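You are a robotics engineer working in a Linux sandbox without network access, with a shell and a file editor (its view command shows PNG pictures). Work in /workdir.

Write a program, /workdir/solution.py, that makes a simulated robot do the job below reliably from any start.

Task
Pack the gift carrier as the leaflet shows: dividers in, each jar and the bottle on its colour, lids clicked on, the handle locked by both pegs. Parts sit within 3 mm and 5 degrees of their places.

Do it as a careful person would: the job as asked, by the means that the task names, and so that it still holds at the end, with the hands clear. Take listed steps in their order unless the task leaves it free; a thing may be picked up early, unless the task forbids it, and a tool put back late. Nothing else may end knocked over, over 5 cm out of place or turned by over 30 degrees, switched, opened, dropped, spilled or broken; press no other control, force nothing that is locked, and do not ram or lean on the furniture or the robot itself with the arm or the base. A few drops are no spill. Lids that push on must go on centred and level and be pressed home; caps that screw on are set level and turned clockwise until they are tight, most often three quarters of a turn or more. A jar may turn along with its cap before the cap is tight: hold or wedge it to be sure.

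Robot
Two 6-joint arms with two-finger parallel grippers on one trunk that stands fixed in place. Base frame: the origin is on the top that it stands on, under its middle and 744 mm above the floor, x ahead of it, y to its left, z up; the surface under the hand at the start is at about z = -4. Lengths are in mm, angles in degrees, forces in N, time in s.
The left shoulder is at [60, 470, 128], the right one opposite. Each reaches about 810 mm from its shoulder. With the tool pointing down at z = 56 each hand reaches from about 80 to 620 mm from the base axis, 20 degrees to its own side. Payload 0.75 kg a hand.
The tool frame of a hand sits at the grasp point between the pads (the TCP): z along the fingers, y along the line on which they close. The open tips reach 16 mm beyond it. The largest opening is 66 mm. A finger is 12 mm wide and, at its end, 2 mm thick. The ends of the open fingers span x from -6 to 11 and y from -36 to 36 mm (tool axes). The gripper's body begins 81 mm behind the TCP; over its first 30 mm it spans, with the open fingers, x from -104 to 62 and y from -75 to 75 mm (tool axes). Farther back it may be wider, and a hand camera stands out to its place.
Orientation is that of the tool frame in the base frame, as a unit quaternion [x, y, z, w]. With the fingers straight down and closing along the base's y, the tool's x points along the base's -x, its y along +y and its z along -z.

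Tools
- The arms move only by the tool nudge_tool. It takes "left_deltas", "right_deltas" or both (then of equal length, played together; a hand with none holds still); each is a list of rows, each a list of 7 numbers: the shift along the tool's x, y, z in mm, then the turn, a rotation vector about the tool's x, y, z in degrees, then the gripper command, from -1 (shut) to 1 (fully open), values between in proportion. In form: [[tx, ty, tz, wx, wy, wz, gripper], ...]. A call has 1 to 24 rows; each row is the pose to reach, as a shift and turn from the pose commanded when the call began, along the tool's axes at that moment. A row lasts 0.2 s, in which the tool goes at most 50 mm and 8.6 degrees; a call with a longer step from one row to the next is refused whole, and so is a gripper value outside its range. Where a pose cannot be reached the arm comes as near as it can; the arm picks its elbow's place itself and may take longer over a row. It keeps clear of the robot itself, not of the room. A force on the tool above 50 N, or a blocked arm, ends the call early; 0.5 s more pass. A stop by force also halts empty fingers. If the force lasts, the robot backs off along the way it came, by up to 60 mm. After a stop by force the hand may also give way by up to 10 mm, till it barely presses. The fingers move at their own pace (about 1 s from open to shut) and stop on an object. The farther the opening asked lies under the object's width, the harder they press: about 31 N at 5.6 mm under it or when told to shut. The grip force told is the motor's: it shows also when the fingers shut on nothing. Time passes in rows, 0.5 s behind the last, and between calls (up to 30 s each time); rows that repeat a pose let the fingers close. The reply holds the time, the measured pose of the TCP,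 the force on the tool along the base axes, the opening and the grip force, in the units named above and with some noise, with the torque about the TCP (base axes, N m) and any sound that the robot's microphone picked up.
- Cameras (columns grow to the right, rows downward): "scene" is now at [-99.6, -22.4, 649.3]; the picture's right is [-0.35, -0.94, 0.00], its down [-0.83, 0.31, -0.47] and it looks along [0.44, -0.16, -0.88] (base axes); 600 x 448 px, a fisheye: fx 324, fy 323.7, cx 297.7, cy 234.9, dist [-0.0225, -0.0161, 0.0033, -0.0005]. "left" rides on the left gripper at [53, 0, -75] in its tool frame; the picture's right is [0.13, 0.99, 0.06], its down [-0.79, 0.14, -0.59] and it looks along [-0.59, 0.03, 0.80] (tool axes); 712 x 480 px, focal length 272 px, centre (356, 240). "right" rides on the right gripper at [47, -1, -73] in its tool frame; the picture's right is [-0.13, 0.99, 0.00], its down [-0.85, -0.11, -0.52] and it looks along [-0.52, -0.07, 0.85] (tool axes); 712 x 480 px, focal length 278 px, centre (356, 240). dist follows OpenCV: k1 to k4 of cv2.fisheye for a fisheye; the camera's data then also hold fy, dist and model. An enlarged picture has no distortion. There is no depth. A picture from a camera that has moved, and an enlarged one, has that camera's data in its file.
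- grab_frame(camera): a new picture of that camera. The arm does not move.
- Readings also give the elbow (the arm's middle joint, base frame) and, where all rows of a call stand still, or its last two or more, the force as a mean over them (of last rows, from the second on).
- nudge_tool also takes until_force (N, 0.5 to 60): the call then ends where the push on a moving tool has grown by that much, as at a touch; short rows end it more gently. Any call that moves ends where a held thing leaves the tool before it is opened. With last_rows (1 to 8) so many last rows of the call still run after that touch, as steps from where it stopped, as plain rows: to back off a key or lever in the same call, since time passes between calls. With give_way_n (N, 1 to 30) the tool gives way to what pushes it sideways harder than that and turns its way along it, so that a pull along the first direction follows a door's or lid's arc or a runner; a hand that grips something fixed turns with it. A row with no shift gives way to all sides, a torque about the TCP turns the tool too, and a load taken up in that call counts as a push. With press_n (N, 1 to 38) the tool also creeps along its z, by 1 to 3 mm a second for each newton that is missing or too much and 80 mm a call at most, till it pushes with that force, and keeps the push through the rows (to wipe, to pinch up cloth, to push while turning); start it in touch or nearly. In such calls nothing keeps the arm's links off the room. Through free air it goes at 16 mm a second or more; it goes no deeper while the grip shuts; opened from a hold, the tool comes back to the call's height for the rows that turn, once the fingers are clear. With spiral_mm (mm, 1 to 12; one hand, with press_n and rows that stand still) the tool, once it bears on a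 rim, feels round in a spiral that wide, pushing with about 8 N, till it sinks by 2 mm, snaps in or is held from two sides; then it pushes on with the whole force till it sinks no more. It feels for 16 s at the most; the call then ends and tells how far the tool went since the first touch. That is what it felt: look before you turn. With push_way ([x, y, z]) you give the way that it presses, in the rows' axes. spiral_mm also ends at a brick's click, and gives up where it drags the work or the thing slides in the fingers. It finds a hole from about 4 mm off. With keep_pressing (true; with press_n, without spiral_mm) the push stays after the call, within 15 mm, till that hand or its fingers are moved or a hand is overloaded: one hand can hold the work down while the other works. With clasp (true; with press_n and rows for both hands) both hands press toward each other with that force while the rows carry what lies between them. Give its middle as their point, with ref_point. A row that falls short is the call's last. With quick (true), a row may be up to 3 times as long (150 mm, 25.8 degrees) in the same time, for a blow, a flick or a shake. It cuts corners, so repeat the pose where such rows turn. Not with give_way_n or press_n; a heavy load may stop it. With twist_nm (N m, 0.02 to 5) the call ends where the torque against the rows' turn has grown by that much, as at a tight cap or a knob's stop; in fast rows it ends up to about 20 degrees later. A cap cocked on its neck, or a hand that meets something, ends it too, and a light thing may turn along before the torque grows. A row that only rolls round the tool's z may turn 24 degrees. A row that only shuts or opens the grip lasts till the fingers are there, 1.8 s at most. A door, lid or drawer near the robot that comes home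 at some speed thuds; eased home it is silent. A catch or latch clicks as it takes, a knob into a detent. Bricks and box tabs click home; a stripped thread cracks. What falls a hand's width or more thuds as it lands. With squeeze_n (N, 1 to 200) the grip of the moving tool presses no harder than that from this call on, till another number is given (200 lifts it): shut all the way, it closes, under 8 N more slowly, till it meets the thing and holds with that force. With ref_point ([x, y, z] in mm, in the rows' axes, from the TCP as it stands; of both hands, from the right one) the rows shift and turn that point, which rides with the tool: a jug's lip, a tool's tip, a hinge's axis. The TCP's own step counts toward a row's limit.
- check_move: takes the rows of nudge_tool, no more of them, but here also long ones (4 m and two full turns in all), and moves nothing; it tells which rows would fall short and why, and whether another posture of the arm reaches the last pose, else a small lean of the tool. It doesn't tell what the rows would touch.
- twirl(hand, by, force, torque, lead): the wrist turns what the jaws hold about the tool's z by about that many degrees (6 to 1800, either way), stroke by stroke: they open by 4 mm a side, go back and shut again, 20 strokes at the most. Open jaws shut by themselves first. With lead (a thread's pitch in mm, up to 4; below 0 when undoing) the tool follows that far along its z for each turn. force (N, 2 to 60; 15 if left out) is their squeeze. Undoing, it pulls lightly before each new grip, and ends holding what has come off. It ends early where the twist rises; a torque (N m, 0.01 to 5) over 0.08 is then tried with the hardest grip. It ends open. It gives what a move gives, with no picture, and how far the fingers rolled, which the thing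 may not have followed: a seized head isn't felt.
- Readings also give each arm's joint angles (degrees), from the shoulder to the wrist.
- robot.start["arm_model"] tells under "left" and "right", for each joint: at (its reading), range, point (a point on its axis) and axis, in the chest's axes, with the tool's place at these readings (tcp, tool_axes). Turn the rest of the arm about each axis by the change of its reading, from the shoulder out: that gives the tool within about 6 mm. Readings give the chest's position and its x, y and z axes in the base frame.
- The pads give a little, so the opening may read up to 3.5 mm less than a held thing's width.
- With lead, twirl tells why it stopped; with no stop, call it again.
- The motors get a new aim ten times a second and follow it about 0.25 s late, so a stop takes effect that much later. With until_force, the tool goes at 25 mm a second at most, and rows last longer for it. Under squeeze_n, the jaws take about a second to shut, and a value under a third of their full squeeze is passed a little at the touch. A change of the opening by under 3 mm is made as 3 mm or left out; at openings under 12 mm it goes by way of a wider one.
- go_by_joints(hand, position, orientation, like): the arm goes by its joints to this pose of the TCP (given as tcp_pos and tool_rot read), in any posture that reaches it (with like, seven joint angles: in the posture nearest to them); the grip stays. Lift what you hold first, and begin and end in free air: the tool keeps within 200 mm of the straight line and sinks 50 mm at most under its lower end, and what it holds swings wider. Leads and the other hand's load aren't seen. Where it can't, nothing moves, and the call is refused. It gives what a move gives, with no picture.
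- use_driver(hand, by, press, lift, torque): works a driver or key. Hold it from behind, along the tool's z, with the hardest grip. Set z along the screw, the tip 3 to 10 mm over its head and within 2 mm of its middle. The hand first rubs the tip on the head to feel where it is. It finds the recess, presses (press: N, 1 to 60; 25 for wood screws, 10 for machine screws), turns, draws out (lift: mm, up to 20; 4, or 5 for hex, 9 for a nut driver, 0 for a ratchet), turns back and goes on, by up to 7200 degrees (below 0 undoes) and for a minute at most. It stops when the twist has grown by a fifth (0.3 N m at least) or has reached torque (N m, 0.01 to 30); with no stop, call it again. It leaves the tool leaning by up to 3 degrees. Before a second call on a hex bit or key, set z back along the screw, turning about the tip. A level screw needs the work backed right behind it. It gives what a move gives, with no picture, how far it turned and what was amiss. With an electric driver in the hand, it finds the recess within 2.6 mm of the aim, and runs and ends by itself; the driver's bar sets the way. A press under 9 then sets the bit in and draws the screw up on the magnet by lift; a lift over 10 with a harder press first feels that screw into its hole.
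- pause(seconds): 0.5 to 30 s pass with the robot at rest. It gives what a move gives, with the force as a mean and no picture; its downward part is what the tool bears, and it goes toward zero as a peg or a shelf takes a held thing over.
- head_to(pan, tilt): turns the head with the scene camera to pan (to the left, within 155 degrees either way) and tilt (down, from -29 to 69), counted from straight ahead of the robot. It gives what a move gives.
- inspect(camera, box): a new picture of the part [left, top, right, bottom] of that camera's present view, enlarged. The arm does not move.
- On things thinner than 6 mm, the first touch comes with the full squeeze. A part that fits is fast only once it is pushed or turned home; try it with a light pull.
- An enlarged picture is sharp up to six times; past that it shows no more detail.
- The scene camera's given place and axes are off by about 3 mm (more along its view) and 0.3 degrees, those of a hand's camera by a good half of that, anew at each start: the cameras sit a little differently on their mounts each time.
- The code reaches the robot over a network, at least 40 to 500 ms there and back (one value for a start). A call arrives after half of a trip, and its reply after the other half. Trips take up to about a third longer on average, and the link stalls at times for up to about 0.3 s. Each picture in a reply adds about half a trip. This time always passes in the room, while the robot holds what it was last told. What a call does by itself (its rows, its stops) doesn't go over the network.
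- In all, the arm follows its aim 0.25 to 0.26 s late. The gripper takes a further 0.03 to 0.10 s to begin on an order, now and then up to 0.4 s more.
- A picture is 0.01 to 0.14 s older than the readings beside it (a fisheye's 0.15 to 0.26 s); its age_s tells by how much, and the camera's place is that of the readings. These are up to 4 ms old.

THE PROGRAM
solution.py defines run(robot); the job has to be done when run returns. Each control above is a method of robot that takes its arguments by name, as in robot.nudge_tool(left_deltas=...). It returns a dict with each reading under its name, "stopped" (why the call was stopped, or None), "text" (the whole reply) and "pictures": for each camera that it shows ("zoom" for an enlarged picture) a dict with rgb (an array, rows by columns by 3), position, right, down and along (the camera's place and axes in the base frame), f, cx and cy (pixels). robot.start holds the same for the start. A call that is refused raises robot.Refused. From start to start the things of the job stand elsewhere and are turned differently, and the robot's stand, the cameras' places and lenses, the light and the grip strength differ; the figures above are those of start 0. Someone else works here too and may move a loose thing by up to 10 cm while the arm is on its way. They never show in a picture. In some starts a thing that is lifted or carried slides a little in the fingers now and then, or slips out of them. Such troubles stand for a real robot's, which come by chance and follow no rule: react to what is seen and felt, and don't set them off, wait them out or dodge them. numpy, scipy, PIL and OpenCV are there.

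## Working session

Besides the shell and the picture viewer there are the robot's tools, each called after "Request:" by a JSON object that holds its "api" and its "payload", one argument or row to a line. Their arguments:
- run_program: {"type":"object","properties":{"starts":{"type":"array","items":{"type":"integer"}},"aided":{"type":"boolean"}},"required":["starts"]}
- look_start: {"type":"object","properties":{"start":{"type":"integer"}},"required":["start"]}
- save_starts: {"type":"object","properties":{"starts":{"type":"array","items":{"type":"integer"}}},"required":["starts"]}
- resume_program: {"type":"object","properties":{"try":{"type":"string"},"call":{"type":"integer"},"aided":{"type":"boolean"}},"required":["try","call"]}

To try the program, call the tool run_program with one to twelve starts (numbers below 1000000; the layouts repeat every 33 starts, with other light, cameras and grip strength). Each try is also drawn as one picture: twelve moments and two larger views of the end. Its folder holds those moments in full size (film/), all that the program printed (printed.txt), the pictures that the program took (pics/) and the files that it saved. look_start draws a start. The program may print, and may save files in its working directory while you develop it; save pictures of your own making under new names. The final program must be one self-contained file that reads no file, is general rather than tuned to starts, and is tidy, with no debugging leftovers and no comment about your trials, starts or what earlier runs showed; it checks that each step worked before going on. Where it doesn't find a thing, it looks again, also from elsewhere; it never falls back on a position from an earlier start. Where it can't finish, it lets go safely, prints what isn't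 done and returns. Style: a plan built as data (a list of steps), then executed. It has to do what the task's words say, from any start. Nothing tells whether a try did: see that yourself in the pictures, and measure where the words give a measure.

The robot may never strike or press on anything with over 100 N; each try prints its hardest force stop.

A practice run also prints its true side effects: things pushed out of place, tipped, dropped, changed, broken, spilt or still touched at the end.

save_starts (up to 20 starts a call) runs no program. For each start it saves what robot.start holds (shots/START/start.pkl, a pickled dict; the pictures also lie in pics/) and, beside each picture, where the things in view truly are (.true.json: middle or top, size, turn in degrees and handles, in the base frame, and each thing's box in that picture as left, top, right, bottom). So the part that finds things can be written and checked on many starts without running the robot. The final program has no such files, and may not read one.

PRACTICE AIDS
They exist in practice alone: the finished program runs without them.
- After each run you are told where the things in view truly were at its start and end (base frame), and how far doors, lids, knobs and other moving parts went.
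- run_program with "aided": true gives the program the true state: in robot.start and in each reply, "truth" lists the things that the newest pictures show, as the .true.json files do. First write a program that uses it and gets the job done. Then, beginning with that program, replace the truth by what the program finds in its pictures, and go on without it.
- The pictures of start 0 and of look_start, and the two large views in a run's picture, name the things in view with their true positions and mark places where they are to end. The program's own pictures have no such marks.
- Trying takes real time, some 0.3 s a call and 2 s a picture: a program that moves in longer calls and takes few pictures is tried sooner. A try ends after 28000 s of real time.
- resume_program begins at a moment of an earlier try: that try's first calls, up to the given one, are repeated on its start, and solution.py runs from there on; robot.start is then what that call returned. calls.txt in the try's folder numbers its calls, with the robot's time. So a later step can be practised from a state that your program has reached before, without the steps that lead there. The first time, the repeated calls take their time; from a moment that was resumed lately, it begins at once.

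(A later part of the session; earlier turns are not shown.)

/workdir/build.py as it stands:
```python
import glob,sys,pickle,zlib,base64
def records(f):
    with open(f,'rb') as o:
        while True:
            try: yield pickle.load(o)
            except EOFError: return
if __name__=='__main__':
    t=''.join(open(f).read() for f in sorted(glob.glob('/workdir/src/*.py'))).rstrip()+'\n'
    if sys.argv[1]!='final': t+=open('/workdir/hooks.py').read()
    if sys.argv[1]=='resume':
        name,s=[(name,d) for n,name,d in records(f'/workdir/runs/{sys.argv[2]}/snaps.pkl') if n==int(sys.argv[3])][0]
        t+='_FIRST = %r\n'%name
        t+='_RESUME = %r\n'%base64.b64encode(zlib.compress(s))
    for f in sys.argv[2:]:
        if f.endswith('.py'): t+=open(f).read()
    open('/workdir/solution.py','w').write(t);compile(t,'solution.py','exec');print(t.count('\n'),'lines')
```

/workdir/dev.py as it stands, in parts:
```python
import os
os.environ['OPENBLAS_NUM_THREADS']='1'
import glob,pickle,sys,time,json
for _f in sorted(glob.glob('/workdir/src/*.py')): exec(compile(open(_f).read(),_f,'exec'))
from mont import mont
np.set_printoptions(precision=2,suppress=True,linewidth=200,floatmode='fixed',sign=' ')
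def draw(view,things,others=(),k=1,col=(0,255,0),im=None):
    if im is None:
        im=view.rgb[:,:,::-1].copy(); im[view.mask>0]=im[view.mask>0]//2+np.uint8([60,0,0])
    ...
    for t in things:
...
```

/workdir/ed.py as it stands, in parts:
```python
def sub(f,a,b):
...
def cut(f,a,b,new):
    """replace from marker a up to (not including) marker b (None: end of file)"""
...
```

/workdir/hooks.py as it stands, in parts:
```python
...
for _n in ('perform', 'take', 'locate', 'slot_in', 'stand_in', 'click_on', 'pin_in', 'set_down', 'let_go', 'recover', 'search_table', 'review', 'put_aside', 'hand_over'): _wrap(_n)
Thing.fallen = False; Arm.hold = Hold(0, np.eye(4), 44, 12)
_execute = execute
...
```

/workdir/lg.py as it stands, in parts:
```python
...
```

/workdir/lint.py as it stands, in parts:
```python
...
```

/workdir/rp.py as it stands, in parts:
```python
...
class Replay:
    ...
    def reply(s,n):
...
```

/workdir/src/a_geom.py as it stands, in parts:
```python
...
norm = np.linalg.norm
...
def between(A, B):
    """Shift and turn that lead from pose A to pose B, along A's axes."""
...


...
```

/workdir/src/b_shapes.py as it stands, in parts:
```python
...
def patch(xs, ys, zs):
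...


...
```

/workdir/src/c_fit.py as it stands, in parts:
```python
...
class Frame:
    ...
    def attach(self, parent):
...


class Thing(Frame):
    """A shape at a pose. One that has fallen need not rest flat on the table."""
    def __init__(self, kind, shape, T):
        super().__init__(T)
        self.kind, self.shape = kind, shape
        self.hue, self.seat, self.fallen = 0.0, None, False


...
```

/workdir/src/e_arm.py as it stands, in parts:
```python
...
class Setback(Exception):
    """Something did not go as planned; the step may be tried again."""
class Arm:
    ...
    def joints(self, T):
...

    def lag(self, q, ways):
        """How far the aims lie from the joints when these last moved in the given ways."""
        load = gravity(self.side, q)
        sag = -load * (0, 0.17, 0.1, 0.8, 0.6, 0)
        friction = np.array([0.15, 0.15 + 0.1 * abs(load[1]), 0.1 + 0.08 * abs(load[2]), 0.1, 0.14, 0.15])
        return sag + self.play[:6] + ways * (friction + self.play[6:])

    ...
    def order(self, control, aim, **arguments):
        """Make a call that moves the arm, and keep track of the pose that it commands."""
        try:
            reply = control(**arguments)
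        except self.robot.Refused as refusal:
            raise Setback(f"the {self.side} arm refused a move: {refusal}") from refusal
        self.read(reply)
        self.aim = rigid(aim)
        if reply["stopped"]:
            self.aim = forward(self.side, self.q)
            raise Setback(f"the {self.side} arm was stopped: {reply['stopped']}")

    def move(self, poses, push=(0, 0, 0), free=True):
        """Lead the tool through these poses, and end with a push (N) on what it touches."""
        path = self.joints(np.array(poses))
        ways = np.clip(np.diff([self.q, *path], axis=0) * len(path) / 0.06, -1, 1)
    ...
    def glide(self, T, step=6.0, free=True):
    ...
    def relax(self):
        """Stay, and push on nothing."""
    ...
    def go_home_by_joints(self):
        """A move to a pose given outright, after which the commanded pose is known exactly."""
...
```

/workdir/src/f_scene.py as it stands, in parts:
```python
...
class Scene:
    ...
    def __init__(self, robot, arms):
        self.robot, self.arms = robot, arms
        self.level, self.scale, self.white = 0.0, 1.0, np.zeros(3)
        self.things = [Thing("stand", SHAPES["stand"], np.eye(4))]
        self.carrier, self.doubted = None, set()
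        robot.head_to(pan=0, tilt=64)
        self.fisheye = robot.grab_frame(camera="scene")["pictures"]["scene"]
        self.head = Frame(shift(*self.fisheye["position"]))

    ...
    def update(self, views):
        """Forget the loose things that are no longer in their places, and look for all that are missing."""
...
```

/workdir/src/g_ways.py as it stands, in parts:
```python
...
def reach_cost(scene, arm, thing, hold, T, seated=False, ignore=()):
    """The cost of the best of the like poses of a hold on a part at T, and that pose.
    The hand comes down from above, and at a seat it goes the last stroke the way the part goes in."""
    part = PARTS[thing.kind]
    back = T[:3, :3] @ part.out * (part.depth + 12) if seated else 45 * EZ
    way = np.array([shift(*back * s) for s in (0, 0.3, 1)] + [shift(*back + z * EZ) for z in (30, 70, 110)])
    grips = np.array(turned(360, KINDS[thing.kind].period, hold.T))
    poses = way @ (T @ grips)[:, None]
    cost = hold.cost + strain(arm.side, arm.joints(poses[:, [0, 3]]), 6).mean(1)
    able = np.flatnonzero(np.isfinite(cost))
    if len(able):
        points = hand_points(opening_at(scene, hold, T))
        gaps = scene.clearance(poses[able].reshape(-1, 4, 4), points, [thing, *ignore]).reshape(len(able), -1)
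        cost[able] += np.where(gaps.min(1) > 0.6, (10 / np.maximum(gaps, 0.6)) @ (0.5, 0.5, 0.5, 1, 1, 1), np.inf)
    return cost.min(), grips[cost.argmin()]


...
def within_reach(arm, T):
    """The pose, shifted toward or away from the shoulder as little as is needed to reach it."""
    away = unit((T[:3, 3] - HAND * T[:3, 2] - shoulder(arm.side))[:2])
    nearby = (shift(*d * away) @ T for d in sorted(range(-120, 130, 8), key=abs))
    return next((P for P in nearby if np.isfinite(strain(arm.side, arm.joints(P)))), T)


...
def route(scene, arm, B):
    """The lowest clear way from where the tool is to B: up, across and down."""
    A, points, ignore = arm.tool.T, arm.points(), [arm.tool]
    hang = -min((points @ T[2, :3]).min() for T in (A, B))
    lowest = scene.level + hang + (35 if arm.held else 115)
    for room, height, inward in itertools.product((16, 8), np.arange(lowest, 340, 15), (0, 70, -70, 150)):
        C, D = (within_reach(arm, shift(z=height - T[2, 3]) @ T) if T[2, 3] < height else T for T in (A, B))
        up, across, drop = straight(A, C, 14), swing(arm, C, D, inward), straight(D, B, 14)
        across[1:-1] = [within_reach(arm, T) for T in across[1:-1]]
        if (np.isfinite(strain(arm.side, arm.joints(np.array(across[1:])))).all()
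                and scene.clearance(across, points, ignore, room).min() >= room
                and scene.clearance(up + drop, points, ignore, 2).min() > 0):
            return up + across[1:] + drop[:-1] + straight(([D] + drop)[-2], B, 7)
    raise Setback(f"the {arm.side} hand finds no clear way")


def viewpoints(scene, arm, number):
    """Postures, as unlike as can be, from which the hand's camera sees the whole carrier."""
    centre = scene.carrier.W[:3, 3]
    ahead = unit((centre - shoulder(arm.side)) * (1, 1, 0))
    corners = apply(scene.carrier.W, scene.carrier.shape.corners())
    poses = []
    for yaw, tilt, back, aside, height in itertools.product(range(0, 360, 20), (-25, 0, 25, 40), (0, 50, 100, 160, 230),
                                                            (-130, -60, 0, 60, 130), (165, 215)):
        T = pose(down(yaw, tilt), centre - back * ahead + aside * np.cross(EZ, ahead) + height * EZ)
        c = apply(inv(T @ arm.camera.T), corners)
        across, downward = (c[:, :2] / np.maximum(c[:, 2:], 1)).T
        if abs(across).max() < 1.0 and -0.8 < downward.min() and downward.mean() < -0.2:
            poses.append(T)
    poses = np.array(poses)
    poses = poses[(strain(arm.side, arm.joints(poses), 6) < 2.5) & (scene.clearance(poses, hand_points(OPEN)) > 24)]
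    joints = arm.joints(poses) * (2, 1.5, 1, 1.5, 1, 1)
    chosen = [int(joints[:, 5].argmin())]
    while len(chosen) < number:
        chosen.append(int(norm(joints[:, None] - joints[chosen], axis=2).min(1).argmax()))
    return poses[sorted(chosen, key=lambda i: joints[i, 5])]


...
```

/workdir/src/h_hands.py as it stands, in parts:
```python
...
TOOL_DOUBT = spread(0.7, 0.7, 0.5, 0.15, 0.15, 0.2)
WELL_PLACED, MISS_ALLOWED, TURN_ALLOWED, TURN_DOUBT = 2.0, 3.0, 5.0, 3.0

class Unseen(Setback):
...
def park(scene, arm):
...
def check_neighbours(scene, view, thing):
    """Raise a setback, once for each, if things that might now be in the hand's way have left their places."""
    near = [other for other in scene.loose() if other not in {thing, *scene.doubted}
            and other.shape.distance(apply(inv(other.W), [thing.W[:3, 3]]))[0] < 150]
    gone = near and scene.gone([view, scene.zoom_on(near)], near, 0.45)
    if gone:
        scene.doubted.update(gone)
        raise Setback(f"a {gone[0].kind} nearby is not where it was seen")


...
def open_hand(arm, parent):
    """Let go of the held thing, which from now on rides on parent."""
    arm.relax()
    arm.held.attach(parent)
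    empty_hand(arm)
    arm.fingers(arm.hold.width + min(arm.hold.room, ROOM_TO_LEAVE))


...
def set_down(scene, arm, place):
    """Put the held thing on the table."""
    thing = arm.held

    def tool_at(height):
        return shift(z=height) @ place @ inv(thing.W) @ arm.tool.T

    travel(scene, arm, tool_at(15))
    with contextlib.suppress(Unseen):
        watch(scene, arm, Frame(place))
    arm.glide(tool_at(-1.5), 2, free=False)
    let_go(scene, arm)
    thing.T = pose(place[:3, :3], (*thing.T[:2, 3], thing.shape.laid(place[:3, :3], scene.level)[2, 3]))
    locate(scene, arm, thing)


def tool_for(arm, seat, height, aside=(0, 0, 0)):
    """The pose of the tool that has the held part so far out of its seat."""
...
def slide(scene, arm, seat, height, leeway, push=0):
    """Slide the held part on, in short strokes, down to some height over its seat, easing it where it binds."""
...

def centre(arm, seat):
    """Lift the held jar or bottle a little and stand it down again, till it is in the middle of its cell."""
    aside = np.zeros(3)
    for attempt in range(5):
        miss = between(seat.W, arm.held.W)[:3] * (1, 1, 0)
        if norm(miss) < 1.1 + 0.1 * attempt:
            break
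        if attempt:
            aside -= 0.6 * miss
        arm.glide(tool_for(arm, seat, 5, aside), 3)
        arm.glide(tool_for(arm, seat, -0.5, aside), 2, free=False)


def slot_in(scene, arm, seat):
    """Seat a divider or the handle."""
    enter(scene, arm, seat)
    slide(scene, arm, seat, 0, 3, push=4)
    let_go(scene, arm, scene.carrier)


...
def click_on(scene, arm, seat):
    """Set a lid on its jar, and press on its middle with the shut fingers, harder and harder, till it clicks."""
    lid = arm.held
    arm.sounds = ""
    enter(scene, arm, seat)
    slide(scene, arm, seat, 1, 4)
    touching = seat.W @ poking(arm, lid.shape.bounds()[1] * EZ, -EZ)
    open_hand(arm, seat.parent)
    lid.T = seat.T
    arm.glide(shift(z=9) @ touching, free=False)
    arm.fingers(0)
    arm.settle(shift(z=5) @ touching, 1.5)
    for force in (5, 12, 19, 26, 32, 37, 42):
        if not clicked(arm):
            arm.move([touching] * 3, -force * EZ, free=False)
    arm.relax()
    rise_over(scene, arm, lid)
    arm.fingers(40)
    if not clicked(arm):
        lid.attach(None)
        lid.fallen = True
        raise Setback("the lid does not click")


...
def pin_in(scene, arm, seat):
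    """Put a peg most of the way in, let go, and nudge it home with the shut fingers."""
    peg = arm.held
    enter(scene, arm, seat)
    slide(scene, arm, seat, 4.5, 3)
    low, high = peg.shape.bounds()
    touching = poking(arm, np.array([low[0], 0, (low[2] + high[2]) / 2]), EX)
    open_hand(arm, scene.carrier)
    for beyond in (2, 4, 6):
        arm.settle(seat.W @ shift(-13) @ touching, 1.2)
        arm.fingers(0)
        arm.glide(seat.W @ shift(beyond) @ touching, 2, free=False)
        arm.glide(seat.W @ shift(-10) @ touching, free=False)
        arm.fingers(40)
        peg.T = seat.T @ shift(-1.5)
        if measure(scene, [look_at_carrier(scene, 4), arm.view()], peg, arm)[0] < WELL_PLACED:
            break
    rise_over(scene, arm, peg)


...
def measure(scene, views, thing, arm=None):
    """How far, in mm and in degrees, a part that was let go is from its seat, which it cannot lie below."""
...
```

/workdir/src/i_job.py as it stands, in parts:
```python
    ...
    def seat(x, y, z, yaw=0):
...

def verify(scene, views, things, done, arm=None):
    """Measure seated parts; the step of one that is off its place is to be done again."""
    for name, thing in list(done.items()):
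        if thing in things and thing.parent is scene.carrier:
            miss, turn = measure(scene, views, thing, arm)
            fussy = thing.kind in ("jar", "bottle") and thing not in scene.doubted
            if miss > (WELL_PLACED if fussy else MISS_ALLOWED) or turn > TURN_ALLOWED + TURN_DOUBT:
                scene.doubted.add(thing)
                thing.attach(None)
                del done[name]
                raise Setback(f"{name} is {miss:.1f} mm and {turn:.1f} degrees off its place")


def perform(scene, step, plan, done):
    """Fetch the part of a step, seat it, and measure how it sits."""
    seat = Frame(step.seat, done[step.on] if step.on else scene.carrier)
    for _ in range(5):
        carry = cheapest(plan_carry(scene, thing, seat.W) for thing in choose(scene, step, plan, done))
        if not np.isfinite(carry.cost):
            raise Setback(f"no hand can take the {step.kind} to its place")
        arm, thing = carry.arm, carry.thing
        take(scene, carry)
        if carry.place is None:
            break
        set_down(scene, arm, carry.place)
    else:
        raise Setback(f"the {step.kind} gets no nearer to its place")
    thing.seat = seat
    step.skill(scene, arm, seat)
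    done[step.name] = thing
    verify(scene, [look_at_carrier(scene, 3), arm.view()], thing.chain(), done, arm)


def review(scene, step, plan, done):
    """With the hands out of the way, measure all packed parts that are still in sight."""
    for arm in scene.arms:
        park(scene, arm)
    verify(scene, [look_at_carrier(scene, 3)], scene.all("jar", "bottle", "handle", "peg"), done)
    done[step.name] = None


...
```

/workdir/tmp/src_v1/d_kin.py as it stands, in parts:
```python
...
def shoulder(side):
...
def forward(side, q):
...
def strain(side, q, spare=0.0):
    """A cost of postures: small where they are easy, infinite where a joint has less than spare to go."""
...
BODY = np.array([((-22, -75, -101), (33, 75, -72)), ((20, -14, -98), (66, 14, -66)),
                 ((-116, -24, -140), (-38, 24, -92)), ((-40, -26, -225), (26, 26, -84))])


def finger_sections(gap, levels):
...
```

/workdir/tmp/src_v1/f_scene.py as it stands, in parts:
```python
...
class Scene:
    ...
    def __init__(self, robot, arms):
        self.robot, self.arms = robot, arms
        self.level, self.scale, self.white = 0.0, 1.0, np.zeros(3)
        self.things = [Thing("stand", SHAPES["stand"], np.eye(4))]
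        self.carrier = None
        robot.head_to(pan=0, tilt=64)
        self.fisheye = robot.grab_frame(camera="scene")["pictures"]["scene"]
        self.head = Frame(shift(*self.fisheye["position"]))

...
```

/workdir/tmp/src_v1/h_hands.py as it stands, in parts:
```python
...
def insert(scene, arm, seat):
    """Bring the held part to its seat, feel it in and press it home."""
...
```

```bash
cd /workdir && python3 - <<'E'
from ed import *
import re
sub('e_arm.py','''    def lag(self, q, ways):''','''    def strain(self, T, spare=0.0):
        """A cost of tool poses, which is infinite where a joint or the way to the arm's own foot has none to spare."""
        at = OUTLINE @ T[..., :3, :3].swapaxes(-1, -2) + T[..., None, :3, 3] - shoulder(self.side)
        at[..., 2] = np.maximum(at[..., 2] + 40, 0)
        return np.where(norm(at, axis=-1).min(-1) > 122 + spare, strain(self.side, self.joints(T), spare), np.inf)

    def lag(self, q, ways):''')
sub('e_arm.py','''            raise Setback(f"the {self.side} arm was stopped: {reply['stopped']}")
''','''            raise Setback(f"the {self.side} arm was stopped: {reply['stopped']}")
        if "out of reach" in reply["text"]:
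            self.aim = forward(self.side, self.q + self.lag(self.q, 0))
            raise Setback(f"the {self.side} arm fell short of a pose")
''')
sub('d_kin.py','''((-40, -26, -225), (26, 26, -84))])
''','''((-40, -26, -225), (26, 26, -84))])
OUTLINE = np.vstack([patch(*np.linspace(*box, 3).T) for box in BODY] + [patch([0], (-36, 36), (16, -40))])
''')
sub('g_ways.py','strain(arm.side, arm.joints(poses[:, [0, 3]]), 6)','arm.strain(poses[:, [0, 2, 3]], 6)')
sub('g_ways.py','strain(arm.side, arm.joints(P))','arm.strain(P)')
sub('g_ways.py','strain(arm.side, arm.joints(np.array(across[1:])))','arm.strain(np.array(across[1:]))')
sub('g_ways.py','strain(arm.side, arm.joints(poses), 6)','arm.strain(poses, 6)')
sub('i_job.py','''        park(scene, arm)
        with contextlib''','''        park(scene, arm)
        arm.go_home_by_joints()
        with contextlib''')
E
grep -n "strain" src/*.py; python3 lint.py; python3 - <<'E'
import sys; sys.path.insert(0,'/workdir')
from build import records
print([(n,name) for n,name,d in records('/workdir/runs/016_start5/snaps.pkl') if 200<n<210])
E
grep -n "" runs/016_start5/calls.txt | sed -n '443,448p'; python3 build.py resume 016_start5 207
```

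```text
src/d_kin.py:59:def strain(side, q, spare=0.0):
src/e_arm.py:52:    def strain(self, T, spare=0.0):
src/e_arm.py:56:        return np.where(norm(at, axis=-1).min(-1) > 122 + spare, strain(self.side, self.joints(T), spare), np.inf)
src/g_ways.py:70:    cost = hold.cost + arm.strain(poses[:, [0, 2, 3]], 6).mean(1)
src/g_ways.py:164:    return next((P for P in nearby if np.isfinite(arm.strain(P))), T)
src/g_ways.py:194:        if (np.isfinite(arm.strain(np.array(across[1:]))).all()
src/g_ways.py:215:    poses = poses[(arm.strain(poses, 6) < 2.5) & (scene.clearance(poses, hand_points(OPEN)) > 24)]
[(207, 'perform'), (207, 'take')]
443:443 859.4 s nudge_tool
444:444 859.9 s inspect
445:445 860.8 s grab_frame
446:446 868.0 s nudge_tool
447:447 871.1 s nudge_tool
448:448 875.9 s nudge_tool
2158 lines
```

Request:
{"api": "resume_program", "payload": {
  "try": "016_start5",
  "call": 445,
  "aided": true
}}

```text
start 5: the program ran to its end; ended at 1283 s after 219 calls; force stops 0; side effects: none; picture: runs/018_start5/film.png
truly, at the start (base frame, mm): gift carrier middle [271.0, 44.0, 15.0], turned -87.0 degrees; long divider middle [311.0, 274.0, 14.0], turned 93.0 degrees; short divider middle [269.0, 272.0, 14.0], turned 93.0 degrees; short divider middle [228.0, 270.0, 14.0], turned 93.0 degrees; star anise jar middle [321.0, -198.0, 24.0], turned -74.0 degrees; cinnamon jar middle [410.0, -105.0, 24.0], turned -74.0 degrees; clove jar middle [319.0, -358.0, 24.0], turned 88.0 degrees; cardamom jar middle [464.0, -207.0, 24.0], turned -114.0 degrees; coriander jar middle [305.0, -125.0, 24.0], turned 22.0 degrees; fish sauce bottle middle [476.0, -316.0, 41.0], turned -32.0 degrees; carrying handle middle [377.0, 231.0, 58.0],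 turned -92.0 degrees; locking peg middle [208.0, -170.0, 0.0], turned 130.0 degrees; locking peg middle [216.0, -294.0, 0.0], turned 111.0 degrees; jar lid middle [111.0, 326.0, 0.0], turned 5.0 degrees; jar lid middle [237.0, -236.0, 0.0], turned 62.0 degrees; jar lid middle [186.0, 381.0, 0.0], turned -71.0 degrees
truly, at the end (base frame, mm): gift carrier middle [271.0, 42.0, 15.0], turned -88.0 degrees; long divider middle [271.0, 43.0, 20.0], turned 92.0 degrees; short divider middle [272.0, 11.0, 20.0], turned -178.0 degrees; short divider middle [269.0, 74.0, 20.0], turned -178.0 degrees; star anise jar middle [238.0, 103.0, 35.0], turned -87.0 degrees; cinnamon jar middle [240.0, 41.0, 35.0], turned -43.0 degrees; clove jar middle [243.0, -20.0, 35.0], turned 105.0 degrees; cardamom jar middle [301.0, 106.0, 35.0], turned -97.0 degrees; coriander jar middle [307.0, -18.0, 35.0], turned 130.0 degrees; fish sauce bottle middle [304.0, 44.0, 51.0], turned -16.0 degrees; carrying handle middle [271.0, 43.0, 66.0], turned -88.0 degrees; locking peg middle [276.0, -81.0, 20.0], turned -88.0 degrees; locking peg middle [266.0, 166.0, 20.0], turned 92.0 degrees; jar lid middle [307.0, -18.0, 64.0], turned -83.0 degrees; jar lid middle [243.0, -20.0, 64.0], turned 63.0 degrees; jar lid middle [301.0, 106.0, 64.0], turned -21.0 degrees
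calls 219 cpu 11
```

```bash
cd /workdir && python3 lg.py 018_start5 0 262 'mv|fit|rel|watch|let_go|fingers|locate|>measure' 160; python3 lg.py 018_start5 160 186 'fit|>' 160
```

```text
0 >perform lid 3
0 >take left lid@[375,32,-9] cost 6.1 tilt 12 seat q[-48,46,59,-14,77,-77]
13 >click_on left
32 TEXT heard: snap
37 MEASURED jar .8 0 [-.59 -.32 .38] [0 -.02 0] seat [62,31]
37 >perform lid 4
37 >take left lid@[110,327,-9] cost 7.6 tilt 36 seat q[-71,9,135,0,72,1]
45 >click_on left
66 TEXT heard: snap
71 MEASURED jar 2.0 0 [.97 -1.74 -.25] [0 0 0] seat [-62,-31]
71 >perform lid 5
71 >take left lid@[185,381,-9] cost 7.4 tilt 36 seat q[-25,9,136,-9,72,-7]
79 >click_on left
98 TEXT heard: snap
103 MEASURED jar 1.4 0 [.04 -1.44 -.14] [.01 0 0] seat [62,-31]
103 >review check of the cells
105 MEASURED jar 1.6 0 [1.31 -.85 -.11] [0 .01 0] seat [-62,31]
105 MEASURED jar .5 0 [-.23 -.49 -.11] [.01 0 0] seat [0,31]
105 MEASURED jar .7 0 [-.51 -.44 -.11] [0 .01 0] seat [62,31]
105 MEASURED jar 2.4 0 [.97 -2.21 -.16] [.01 .01 0] seat [-62,-31]
105 MEASURED jar 1.5 0 [.08 -1.49 -.16] [.01 0 0] seat [62,-31]
105 MEASURED bottle 1.8 0 [.22 -1.78 -.11] [-.04 0 0] seat [0,-31]
105 >perform handle
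105 >take left handle@[485,385,-11] cost 3.7 tilt 0 seat q[-10,17,87,-2,77,34]
114 >slot_in left
134 MEASURED handle 1.1 .9 [1.01 .37 -.50] [.92 0 -.07] seat [0,0]
134 >perform peg 1
134 >take right peg@[203,-171,-9] cost 9.8 tilt 24 seat q[78,19,112,-22,64,143]
143 >pin_in right
164 MEASURED peg 1.3 1.5 [-1.23 -.27 -1.13] [-.28 -1.39 -.56] seat [-121,0]
167 MEASURED peg 1.4 1.2 [-1.38 -.35 -1.22] [-.68 .07 -.96] seat [-121,0]
167 >perform peg 2
167 >take right peg@[211,-294,-9] cost 17.4 tilt 12 [120.0,-90.0] q[62,0,137,-14,49,-38]
173 >set_down right
181 >take left peg@[120,-93,-7] cost 8.5 tilt 24 seat q[-82,32,87,-7,37,10]
194 >pin_in left
214 MEASURED peg 1.3 5.6 [1.21 .53 -.47] [-.27 -5.51 .69] seat [121,0]
217 MEASURED peg 1.4 5.7 [1.30 .59 -.29] [-.19 -5.65 .72] seat [121,0]
217 >review last check
219 MEASURED jar 1.6 0 [1.34 -.90 -.10] [0 .01 0] seat [-62,31]
219 MEASURED jar .6 0 [-.26 -.49 -.09] [.01 0 0] seat [0,31]
219 MEASURED jar .7 0 [-.51 -.42 -.10] [.01 .01 0] seat [62,31]
219 MEASURED jar 2.5 0 [.87 -2.30 -.03] [0 .01 0] seat [-62,-31]
219 MEASURED jar 1.5 0 [.03 -1.55 -.05] [-.01 .01 0] seat [62,-31]
219 MEASURED bottle 1.7 0 [.19 -1.74 -.08] [-.02 0 0] seat [0,-31]
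219 MEASURED handle .8 2.1 [.73 .39 -2.31] [2.11 .20 -.15] seat [0,0]
219 MEASURED peg 1.5 1.8 [-1.44 -.33 -1.19] [-.19 -1.43 -1.04] seat [-121,0]
219 MEASURED peg 1.4 6.7 [1.30 .59 -.42] [.69 -6.69 .02] seat [121,0]
160 mv 8 [272.8 -104.5 35.2] miss [1.1 -3.3 -1.7] [-.4 .2 .1] gap 0
161 mv 2 [273.2 -116.5 35.2] miss [-.8 1.4 .7] [.2 .1 .4] gap 0
162 fingers 40.0 40.0
164 MEASURED peg 1.3 1.5 [-1.23 -.27 -1.13] [-.28 -1.39 -.56] seat [-121,0]
165 mv 5 [272.3 -115.0 60.3] miss [-.1 .1 -.5] [-.1 .1 .1] gap 40.0
167 MEASURED peg 1.4 1.2 [-1.38 -.35 -1.22] [-.68 .07 -.96] seat [-121,0]
168 mv 20 [204.6 -278.4 39.3] miss [.6 .8 .7] [.2 -.2 .5] gap 29.0
170 mv 2 [204.7 -279.7 30.7] miss [.5 .3 -.6] [-.1 -.1 .1] gap 29.0
171 mv 4 [204.7 -279.7 11.8] miss [.2 -.3 -.1] [-.1 0 -.2] gap 29.0
172 fingers 0 15.4
173 mv 6 [204.7 -280.2 41.0] miss [-1.6 -1.4 -1.6] [-.2 .4 .2] gap 15.4
174 mv 14 [120.0 -74.1 24.3] miss [.2 -.7 .8] [.1 -.4 .4] gap 15.4
176 rel [.2 -.3 13.2 -2.5 .7 .5] pads [-1.1 .5 2.4 -2.7 -.6 -.7] fix [0 0 0 0 0 0]
177 mv 8 [119.8 -74.5 10.3] miss [-.1 -.9 2.6] [-.1 0 .2] gap 15.4
178 mv 2 [119.7 -75.4 12.9] miss [0 -.4 -.1] [-.3 -.2 0] gap 15.4
179 fingers 23.7 23.5
180 mv 5 [119.7 -75.1 40.1] miss [-.6 .2 -1.3] [-.2 -.2 -.2] gap 23.5
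183 mv 33 [330.0 -500.0 280.0] miss [1.6 -.2 -8.1] [1.6 1.1 .1] gap 23.5
186 mv 49 [120.0 -79.1 41.0] miss [-1.8 -.3 2.3] [-.2 .3 -.3] gap 28.3
```

View /workdir/runs/018_start5/film.png

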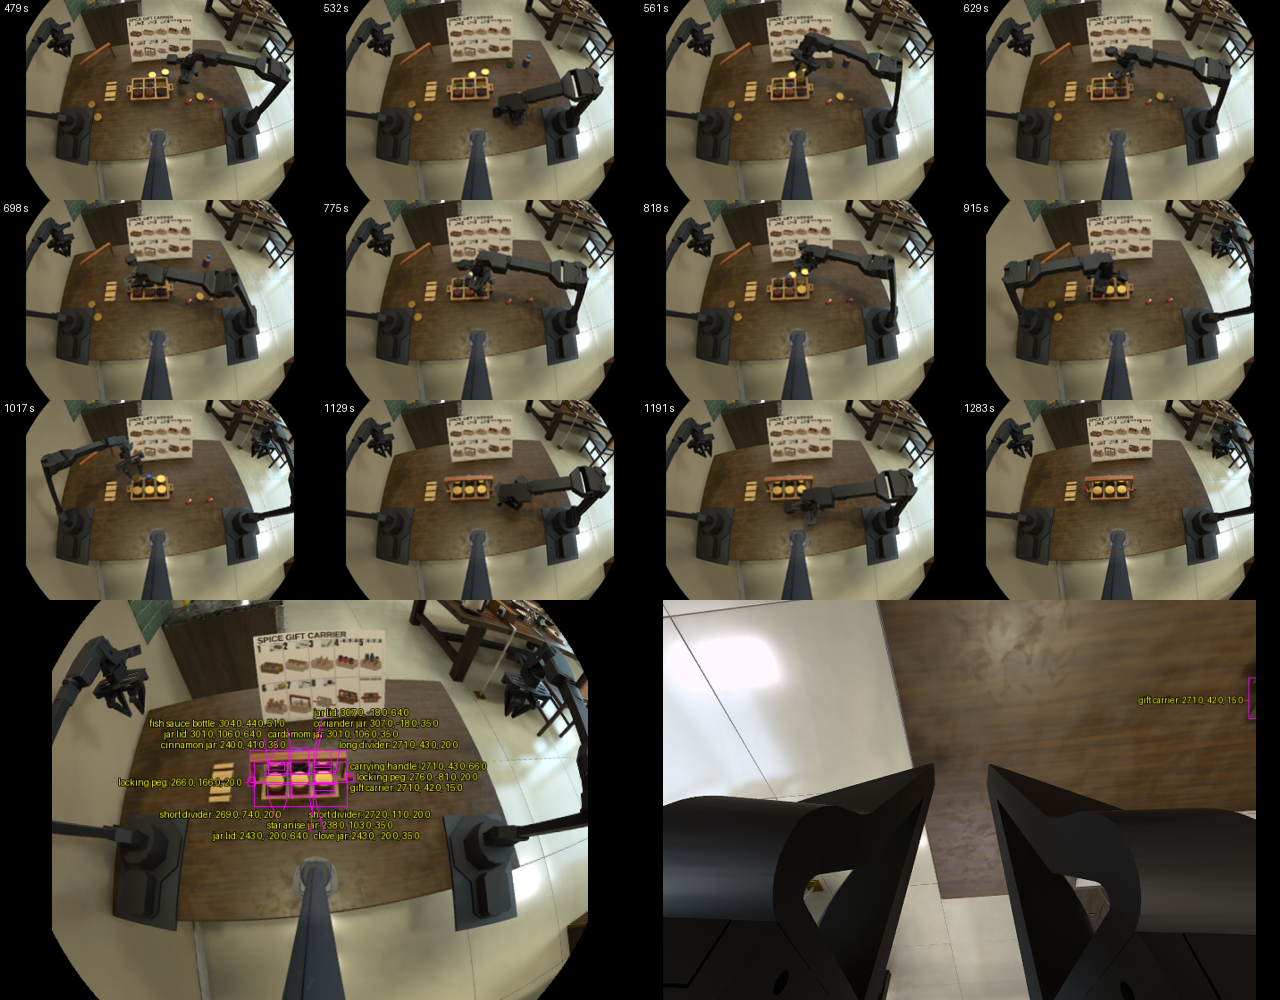

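```bash
cd /workdir && python3 lg.py 016_start5 103 144 '>' 190; cat t34.py; python3 - <<'E'
from rp import *
R=Replay('018_start5')
for t in R.R[219][2]['truth']: 
    if 'peg' in str(t) or 'carrier' in str(t) or 'coriander' in str(t): print(t)
E
```

```text
103 mv 5 [457.7 -209.4 79.1] miss [-.8 -.1 -2.4] [-.1 .3 .2] gap 44.4
104 mv 20 [294.8 105.5 107.0] miss [1.5 1.9 .6] [0 -.6 -.1] gap 44.4
106 fit [106] carrier .87/266 | carrier[.2 -.2 0 0 0 0]
106 fit [105,106] jar .77/93 | pads[-.1 .1 -1.0 .3 -.3 -.1]
106 fit [105,106] jar .78/93 carrier .86/397 | pads[0 0 .1 0 .1 0] carrier[0 0 0 0 0 0] tool[.2 -.4 -.3 0 0 0]
106 rel [1.1 -2.0 49.2 -1.1 .1 -.1] pads [-.1 .1 -.9 .3 -.2 -.1] fix [.2 -.4 -.3 0 0 -.1]
107 mv 4 [295.4 105.8 97.1] miss [1.1 .1 2.2] [.3 -.5 -.2] gap 44.4
108 mv 6 [295.4 105.8 88.1] miss [-.1 -.5 1.0] [.2 0 0] gap 44.4
110 fit [110] carrier .86/233 | carrier[0 -.1 0 0 0 0]
110 fit [109,110] jar .74/92 | pads[.1 0 -.5 0 -.1 0]
110 fit [109,110] jar .75/92 carrier .85/361 | pads[0 0 0 0 0 0] carrier[0 0 0 0 0 0] tool[-.2 0 0 0 0 0]
110 rel [-.6 .4 30.4 -.1 -.3 0] pads [0 .1 -1.4 .3 -.3 -.1] fix [0 -.5 -.2 0 -.1 -.1]
111 mv 4 [295.7 106.0 78.5] miss [.8 -2.9 -.3] [-.6 0 -.4] gap 44.4
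112 mv 4 [295.7 106.0 68.1] miss [.9 -1.1 0] [-.3 -.1 -.1] gap 44.4
113 mv 4 [295.7 106.0 57.8] miss [1.0 -1.0 2.8] [0 -.1 -.3] gap 44.4
114 mv 2 [295.7 106.0 63.3] miss [1.0 0 1.3] [.1 -.1 -.3] gap 44.4
115 mv 4 [295.7 106.0 57.8] miss [.7 -.2 2.3] [-.2 -.1 -.1] gap 44.4
116 mv 2 [296.4 105.8 60.1] miss [.2 -.3 -.5] [-.1 -.2 0] gap 44.4
117 fingers 52.8 52.4
118 mv 7 [296.2 105.1 99.6] miss [-.1 .1 5.3] [.2 0 -.2] gap 52.4
119 fit [119] carrier .86/264 | carrier[-.2 .3 0 0 0 0]
120 fit [119,120] jar .74/150 | jar[.5 -.4 0 0 0 0]
120 fit [119,120] jar .75/150 carrier .84/409 | jar[0 .2 .1 0 0 0] carrier[0 0 0 0 0 0] tool[.1 .2 -.2 -.1 .1 0]
120 MEASURED jar 1.3 0 [-.33 -1.22 .14] [-.03 0 0] seat [62,-31]
121 mv 24 [470.4 -317.6 120.2] miss [-2.6 1.5 -3.0] [.8 .6 0] gap 57.5
122 fit [122] bottle .78/129 | bottle[.4 .8 .1 0 0 0] tool[0 0 .1 .2 .1 0]
122 fit [122] bottle .79/129 | bottle[0 -.1 0 0 0 0] tool[0 0 0 .1 0 0]
123 mv 2 [470.8 -316.9 110.3] miss [-.1 1.2 2.0] [.5 .1 .1] gap 57.5
124 mv 1 [470.8 -316.9 110.3] miss [-.2 .9 1.5] [.5 .1 .1] gap 57.5
125 mv 10 [470.8 -316.9 54.4] miss [1.0 .7 .2] [.2 0 .1] gap 57.5
126 mv 1 [470.8 -316.9 54.4] miss [.1 .1 -1.4] [.2 0 0] gap 57.5
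127 fingers 0 43.0
128 mv 5 [469.8 -316.9 82.9] miss [-.3 -.5 -.4] [.1 .4 .1] gap 43.0
130 mv 29 [298.3 43.6 110.8] miss [1.8 -.2 2.4] [.1 -.7 -.2] gap 43.0
132 fit [132] carrier .87/322 | carrier[.1 -.2 0 0 0 0]
132 fit [131,132] bottle .74/164 | pads[-.1 0 -.5 1.0 .2 -.1]
132 fit [131,132] bottle .78/162 carrier .86/402 | pads[0 .1 .1 -.2 .1 0] carrier[0 0 0 0 0 0] tool[0 -.4 -.3 0 0 0]
132 rel [-1.2 -2.6 50.2 -1.1 .5 -.2] pads [-.2 .2 -.4 .8 .2 -.1] fix [0 -.4 -.3 0 0 0]
133 mv 4 [298.6 43.5 101.4] miss [.5 -.9 .2] [-.2 -.1 -.3] gap 43.0
134 mv 5 [298.6 43.5 92.4] miss [.3 -.7 1.3] [-.1 -.1 -.3] gap 43.0
136 fit [136] carrier .87/309 | carrier[0 .1 0 0 0 0]
136 fit [135,136] bottle .75/164 | pads[.1 0 0 0 .1 0]
136 fit [135,136] bottle .77/165 carrier .86/383 | pads[0 0 0 .1 0 0] carrier[0 0 0 0 0 0] tool[.1 .2 -.1 0 0 0]
136 rel [-.9 -.3 30.7 -.1 .1 -.3] pads [-.1 .1 -.4 .8 .3 -.1] fix [.1 -.2 -.4 -.1 0 0]
137 mv 4 [298.5 43.5 83.3] miss [.3 -.2 1.8] [-.2 0 -.3] gap 43.0
138 mv 5 [298.5 43.5 72.9] miss [.4 -.2 -.4] [0 -.2 -.2] gap 43.0
139 mv 4 [298.5 43.5 62.5] miss [.1 .5 1.2] [.2 -.3 -.1] gap 43.0
140 mv 2 [298.7 44.0 63.7] miss [.8 -.3 0] [-.1 -.1 0] gap 43.0
141 fingers 52.8 52.9
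142 mv 12 [299.7 43.7 131.7] miss [.2 -.1 4.0] [.2 -.2 -.4] gap 52.9
143 fit [143] carrier .86/333 | carrier[0 .1 0 0 0 0]
144 fit [143,144] bottle .80/233 | bottle[0 -.3 .1 0 0 0]
144 fit [143,144] bottle .81/233 carrier .86/440 | bottle[0 0 0 0 0 0] carrier[0 0 0 0 0 0] tool[-.1 0 .4 .1 .1 0]
144 MEASURED bottle 1.6 .1 [.21 -1.59 .15] [-.01 -.05 0] seat [0,-31]
# measured vs true offsets (world axes) of jars/pegs; truth relative to carrier
from rp import *
import re
E=[]
for run in sys.argv[2:]:
    R=Replay(run);o=[]
    for l in open(f'runs/{run}/log.txt'):
        m=re.match(r' *(\d+).*MEASURED (%s) (\S+) (\S+) \[(.*?)\] \[(.*?)\] seat \[(.*)\]'%sys.argv[1],l)
        if not m: continue
        n=int(m[1]);sc=R.state(*[s[:2] for s in R.snaps if s[0]<=n][-1])[0];mm=np.array(m[5].split(),float);seat=np.array(m[7].split(','),float)
        tr=[t for j in(n,n-1) for t in R.R[j][2].get('truth') or []];c=[t for t in tr if t['name']=='gift carrier'][0];k=c['size'][0]/238
        seat=np.round(seat/sc.scale/30)*30*k if m[2]!='peg' else np.sign(seat)*116.5*k
        ps=[((rz(-heading(sc.carrier.T))@(np.array(t['centre'])-c['centre']))[:2]-seat,t['tilt']) for t in tr if t['name'].endswith(m[2])]
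        if not ps: continue
        p,tl=min(ps,key=lambda p:norm(p[0]))
        if norm(p)<15: o.append('%d:%.1f/%.1f'%(n,norm(mm[:2]),norm(p))+(' x%.1f a%s/%d'%(p[0]*np.sign(seat[0]),m[4],tl) if m[2] in('peg','handle') else ''));E.append([*(mm[:2]-p),norm(p)])
    print(run,'k %.3f/%.3f'%(sc.scale,k),' '.join(o))
E=np.array(E);print('err std',E.std(0),'mean',E.mean(0))
pics 54 55
{'name': 'gift carrier', 'centre': [271.0, 42.0, 15.0], 'size': [248.0, 136.0, 46.0], 'yaw': -88.0, 'tilt': 0, 'foot_top_z': [-8.0, 38.0]}
{'name': 'coriander jar', 'centre': [307.0, -18.0, 35.0], 'size': [46.0, 46.0, 65.0], 'yaw': 130.0, 'tilt': 0, 'foot_top_z': [2.0, 67.0]}
{'name': 'locking peg', 'centre': [276.0, -81.0, 20.0], 'size': [40.0, 17.0, 17.0], 'yaw': -88.0, 'tilt': 4, 'foot_top_z': [11.0, 30.0]}
{'name': 'locking peg', 'centre': [266.0, 166.0, 20.0], 'size': [40.0, 17.0, 17.0], 'yaw': 92.0, 'tilt': 4, 'foot_top_z': [11.0, 30.0]}
```

```bash
cd /workdir && python3 - <<'E'
from ed import *
cut('h_hands.py','def centre(arm, seat):','def slot_in','''def centre(arm, seat):
    """Lift the held jar or bottle a little and stand it down again, till it is in the middle of its cell."""
    aside, floor = np.zeros(3), np.clip(between(seat.W, arm.held.W)[2] - 1, -0.5, 1.5)
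    for attempt in range(8):
        miss = between(seat.W, arm.held.W)[:3] * (1, 1, 0)
        if norm(miss) < 0.7 + 0.07 * attempt:
            break
        if attempt:
            aside -= 0.5 * miss
        arm.glide(tool_for(arm, seat, floor + 5, aside), 3)
        arm.glide(tool_for(arm, seat, floor, aside), 2, free=False)


''')
sub('h_hands.py','''    arm.relax()
    arm.held.attach(parent)''','''    arm.held.attach(parent)''')
sub('h_hands.py','''    arm.glide(tool_at(-1.5), 2, free=False)
''','''    arm.glide(tool_at(-1.5), 2, free=False)
    arm.relax()
''')
sub('h_hands.py','''    slide(scene, arm, seat, 0, 3, push=4)
''','''    slide(scene, arm, seat, 0, 3, push=4)
    arm.relax()
''')
sub('h_hands.py','''    open_hand(arm, seat.parent)
''','''    arm.relax()
    open_hand(arm, seat.parent)
''')
sub('h_hands.py','''    open_hand(arm, scene.carrier)
''','''    arm.relax()
    open_hand(arm, scene.carrier)
''')
sub('h_hands.py','WELL_PLACED, MISS_ALLOWED, TURN_ALLOWED, TURN_DOUBT = 2.0, 3.0, 5.0, 3.0','WELL_PLACED, MISS_ALLOWED, TURN_ALLOWED, TURN_DOUBT = 1.9, 3.0, 5.0, 3.5')
sub('h_hands.py','''if other not in {thing, *scene.doubted}
            and''','''if other is not thing and not other.doubts
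            and''')
sub('h_hands.py','''        scene.doubted.update(gone)
''','''        for other in gone:
            other.doubts += 1
''')
sub('f_scene.py','self.carrier, self.doubted = None, set()','self.carrier = None')
sub('c_fit.py','self.hue, self.seat, self.fallen = 0.0, None, False','self.hue, self.seat, self.fallen, self.doubts = 0.0, None, False, 0')
cut('i_job.py','def verify(','def perform','''def verify(scene, views, things, done, arm=None):
    """Measure seated parts; the step of one that is off its place is to be done again.
    While the handle is not in the way, jars and the bottle are held to less than is allowed."""
    for name, thing in list(done.items()):
        if thing in things and thing.parent is scene.carrier:
            miss, turn = measure(scene, views, thing, arm)
            limit = MISS_ALLOWED
            if thing.kind in ("jar", "bottle") and "handle" not in done:
                limit = min(WELL_PLACED + 0.3 * thing.doubts, limit)
            if miss > limit or turn > TURN_ALLOWED + TURN_DOUBT:
                thing.doubts += 1
                thing.attach(None)
                del done[name]
                raise Setback(f"{name} is {miss:.1f} mm and {turn:.1f} degrees off its place")


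''')
sub('/workdir/hooks.py','Thing.fallen = False;','Thing.fallen = False; Thing.doubts = 0;')
E
grep -n doubted src/*.py; python3 lint.py; python3 build.py resume 014_start6 277
```

```text
2165 lines
```

Request:
{"api": "resume_program", "payload": {
  "try": "014_start6",
  "call": 277,
  "aided": true
}}

```text
start 6: the program ran to its end; ended at 932 s after 377 calls; force stops 0; side effects: none; picture: runs/019_start6/film.png
truly, at the start (base frame, mm): gift carrier middle [183.0, 8.0, 15.0], turned -97.0 degrees; long divider middle [119.0, 263.0, 14.0], turned 80.0 degrees; short divider middle [82.0, 270.0, 14.0], turned 80.0 degrees; short divider middle [46.0, 277.0, 14.0], turned 80.0 degrees; star anise jar middle [206.0, -184.0, 24.0], turned -91.0 degrees; cinnamon jar middle [169.0, -250.0, 24.0], turned -155.0 degrees; cardamom jar middle [327.0, -386.0, 24.0], turned -111.0 degrees; clove jar middle [294.0, -168.0, 24.0], turned -101.0 degrees; coriander jar middle [207.0, -382.0, 24.0], turned 81.0 degrees; fish sauce bottle middle [371.0, -298.0, 38.0], turned 175.0 degrees; carrying handle middle [365.0, 138.0, 53.0], turned -81.0 degrees; locking peg middle [292.0, -18.0, 2.0], turned -63.0 degrees; locking peg middle [137.0, -139.0, 2.0], turned 112.0 degrees; jar lid middle [24.0, -153.0, 2.0], turned -102.0 degrees; jar lid middle [221.0, 384.0, 2.0], turned 23.0 degrees; jar lid middle [23.0, -272.0, 2.0], turned -73.0 degrees
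truly, at the end (base frame, mm): gift carrier middle [183.0, 7.0, 15.0], turned -97.0 degrees; long divider middle [183.0, 7.0, 20.0], turned 83.0 degrees; short divider middle [180.0, -21.0, 20.0], turned 173.0 degrees; short divider middle [186.0, 35.0, 20.0], turned 173.0 degrees; star anise jar middle [163.0, 66.0, 33.0], turned -22.0 degrees; cinnamon jar middle [155.0, 10.0, 33.0], turned -177.0 degrees; cardamom jar middle [150.0, -45.0, 33.0], turned -104.0 degrees; clove jar middle [217.0, 59.0, 33.0], turned -139.0 degrees; coriander jar middle [205.0, -52.0, 33.0], turned 119.0 degrees; fish sauce bottle middle [210.0, 4.0, 48.0], turned -119.0 degrees; carrying handle middle [184.0, 8.0, 61.0], turned -97.0 degrees; locking peg middle [170.0, -102.0, 20.0], turned -97.0 degrees; locking peg middle [196.0, 117.0, 20.0], turned 83.0 degrees; jar lid middle [155.0, 10.0, 59.0], turned -35.0 degrees; jar lid middle [163.0, 66.0, 59.0], turned -74.0 degrees; jar lid middle [217.0, 59.0, 59.0], turned 10.0 degrees
check of the cells: jar 5 is 2.1 mm and 0.0 degrees off its place
calls 377 cpu 31
```

```bash
cd /workdir && python3 lg.py 019_start6 0 400 'mv|fit|rel|watch|let_go|fingers|locate|>measure|>perf|TEXT|_in|_on' 130 | awk '!/MEASURED/ || NR<45' | head -60; python3 build.py dev
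```

```text
0 >recover
9 scene carrier@[184,7,-6] leaflet@[418,1,-6] handle@[366,137,-7] lid@[23,-271,-6] lid@[25,-153,-7] lid@[209,301,-6] lid@[353,-61,-6
9 >search_table
9 >take right bottle@[324,-245,14] cost 6.0 tilt 45 [210.0,-240.0] q[72,9,139,-72,47,137]
18 >set_down right
26 >take right bottle@[211,-242,-7] cost 4.1 tilt 0 seat q[57,-4,131,-2,52,-2]
61 MEASURED bottle .5 0 [-.36 .30 -.11] [.01 -.03 0] seat [0,-28]
61 >take right lid@[353,-61,-6] cost 5.6 tilt 0 seat q[55,37,75,-2,67,11]
93 MEASURED jar 1.5 0 [.37 -1.29 .61] [0 .02 0] seat [-56,28]
93 >take right lid@[25,-153,-7] cost 5.8 tilt 0 seat q[97,8,124,-2,47,38]
126 MEASURED jar .4 0 [-.32 .12 .13] [.01 -.01 0] seat [0,28]
126 >take left lid@[223,383,-6] cost 5.8 tilt 12 seat q[-29,-5,143,2,55,0]
160 MEASURED jar .9 0 [.40 -.65 .51] [.01 0 0] seat [56,28]
160 >take left lid@[209,301,-6] cost 6.7 tilt 12 seat q[-51,1,135,4,56,7]
194 MEASURED jar .9 0 [-.07 -.89 .32] [0 .02 0] seat [-56,-28]
194 >take right lid@[23,-271,-6] cost 7.9 tilt 24 seat q[98,6,132,1,65,7]
229 MEASURED jar 1.8 0 [1.11 -1.44 .21] [-.01 0 0] seat [56,-28]
229 >review check of the cells
232 MEASURED jar 1.7 0 [.40 -1.61 -.07] [.02 .01 0] seat [-56,28]
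232 MEASURED jar .3 0 [-.34 0 -.11] [0 .02 0] seat [0,28]
232 MEASURED jar 1.1 0 [.50 -.93 -.12] [0 .02 0] seat [56,28]
232 MEASURED jar 1.1 0 [-.04 -1.12 -.11] [.01 .01 0] seat [-56,-28]
232 MEASURED jar 2.1 0 [1.18 -1.72 -.14] [.01 0 0] seat [56,-28]
232 SETBACK jar 5 is 2.1 mm and 0 degrees off its place
232 >recover
240 scene carrier@[184,7,-6] leaflet@[418,1,-6] handle@[366,137,-7] jar@[220,60,3]h-80 peg@[292,-18,-6] peg@[137,-140,-6] rack@[86,270
240 >search_table
240 >take left jar@[220,60,3] cost 7.2 tilt 0 seat q[-69,23,92,1,66,-18]
266 MEASURED jar .4 0 [-.16 .29 .21] [0 -.02 0] seat [56,-28]
266 >review check of the cells
268 MEASURED jar 1.6 0 [.40 -1.54 -.09] [.01 .01 0] seat [-56,28]
268 MEASURED jar .4 0 [-.36 .06 -.12] [.01 .02 0] seat [0,28]
268 MEASURED jar 1.0 0 [.49 -.89 -.13] [0 .02 0] seat [56,28]
268 MEASURED jar 1.1 0 [-.05 -1.10 -.12] [.01 0 0] seat [-56,-28]
268 MEASURED bottle .6 0 [-.41 .38 -.04] [-.03 0 0] seat [0,-28]
268 MEASURED jar .1 0 [-.05 .12 -.11] [0 .02 0] seat [56,-28]
268 >take left handle@[366,137,-7] cost 3.8 tilt 0 seat q[-48,21,82,1,77,32]
293 MEASURED handle .6 .9 [-.41 -.44 -.68] [.89 .15 -.07] seat [0,0]
293 >take right peg@[292,-18,-6] cost 11.6 tilt 24 seat q[54,31,91,26,51,-78]
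322 MEASURED peg .9 2.4 [-.71 .54 -1.08] [.75 -2.08 .91] seat [-108,0]
325 MEASURED peg 1.1 7.1 [-1.07 .39 -.31] [.86 -7.03 .48] seat [-108,0]
325 >take right peg@[137,-140,-6] cost 19.8 tilt 24 [60.0,120.0] q[69,5,133,34,29,-74]
334 >set_down right
343 >take left peg@[61,120,-6] cost 11.2 tilt 24 seat q[-103,6,131,38,36,-89]
375 >review last check
2163 lines
```

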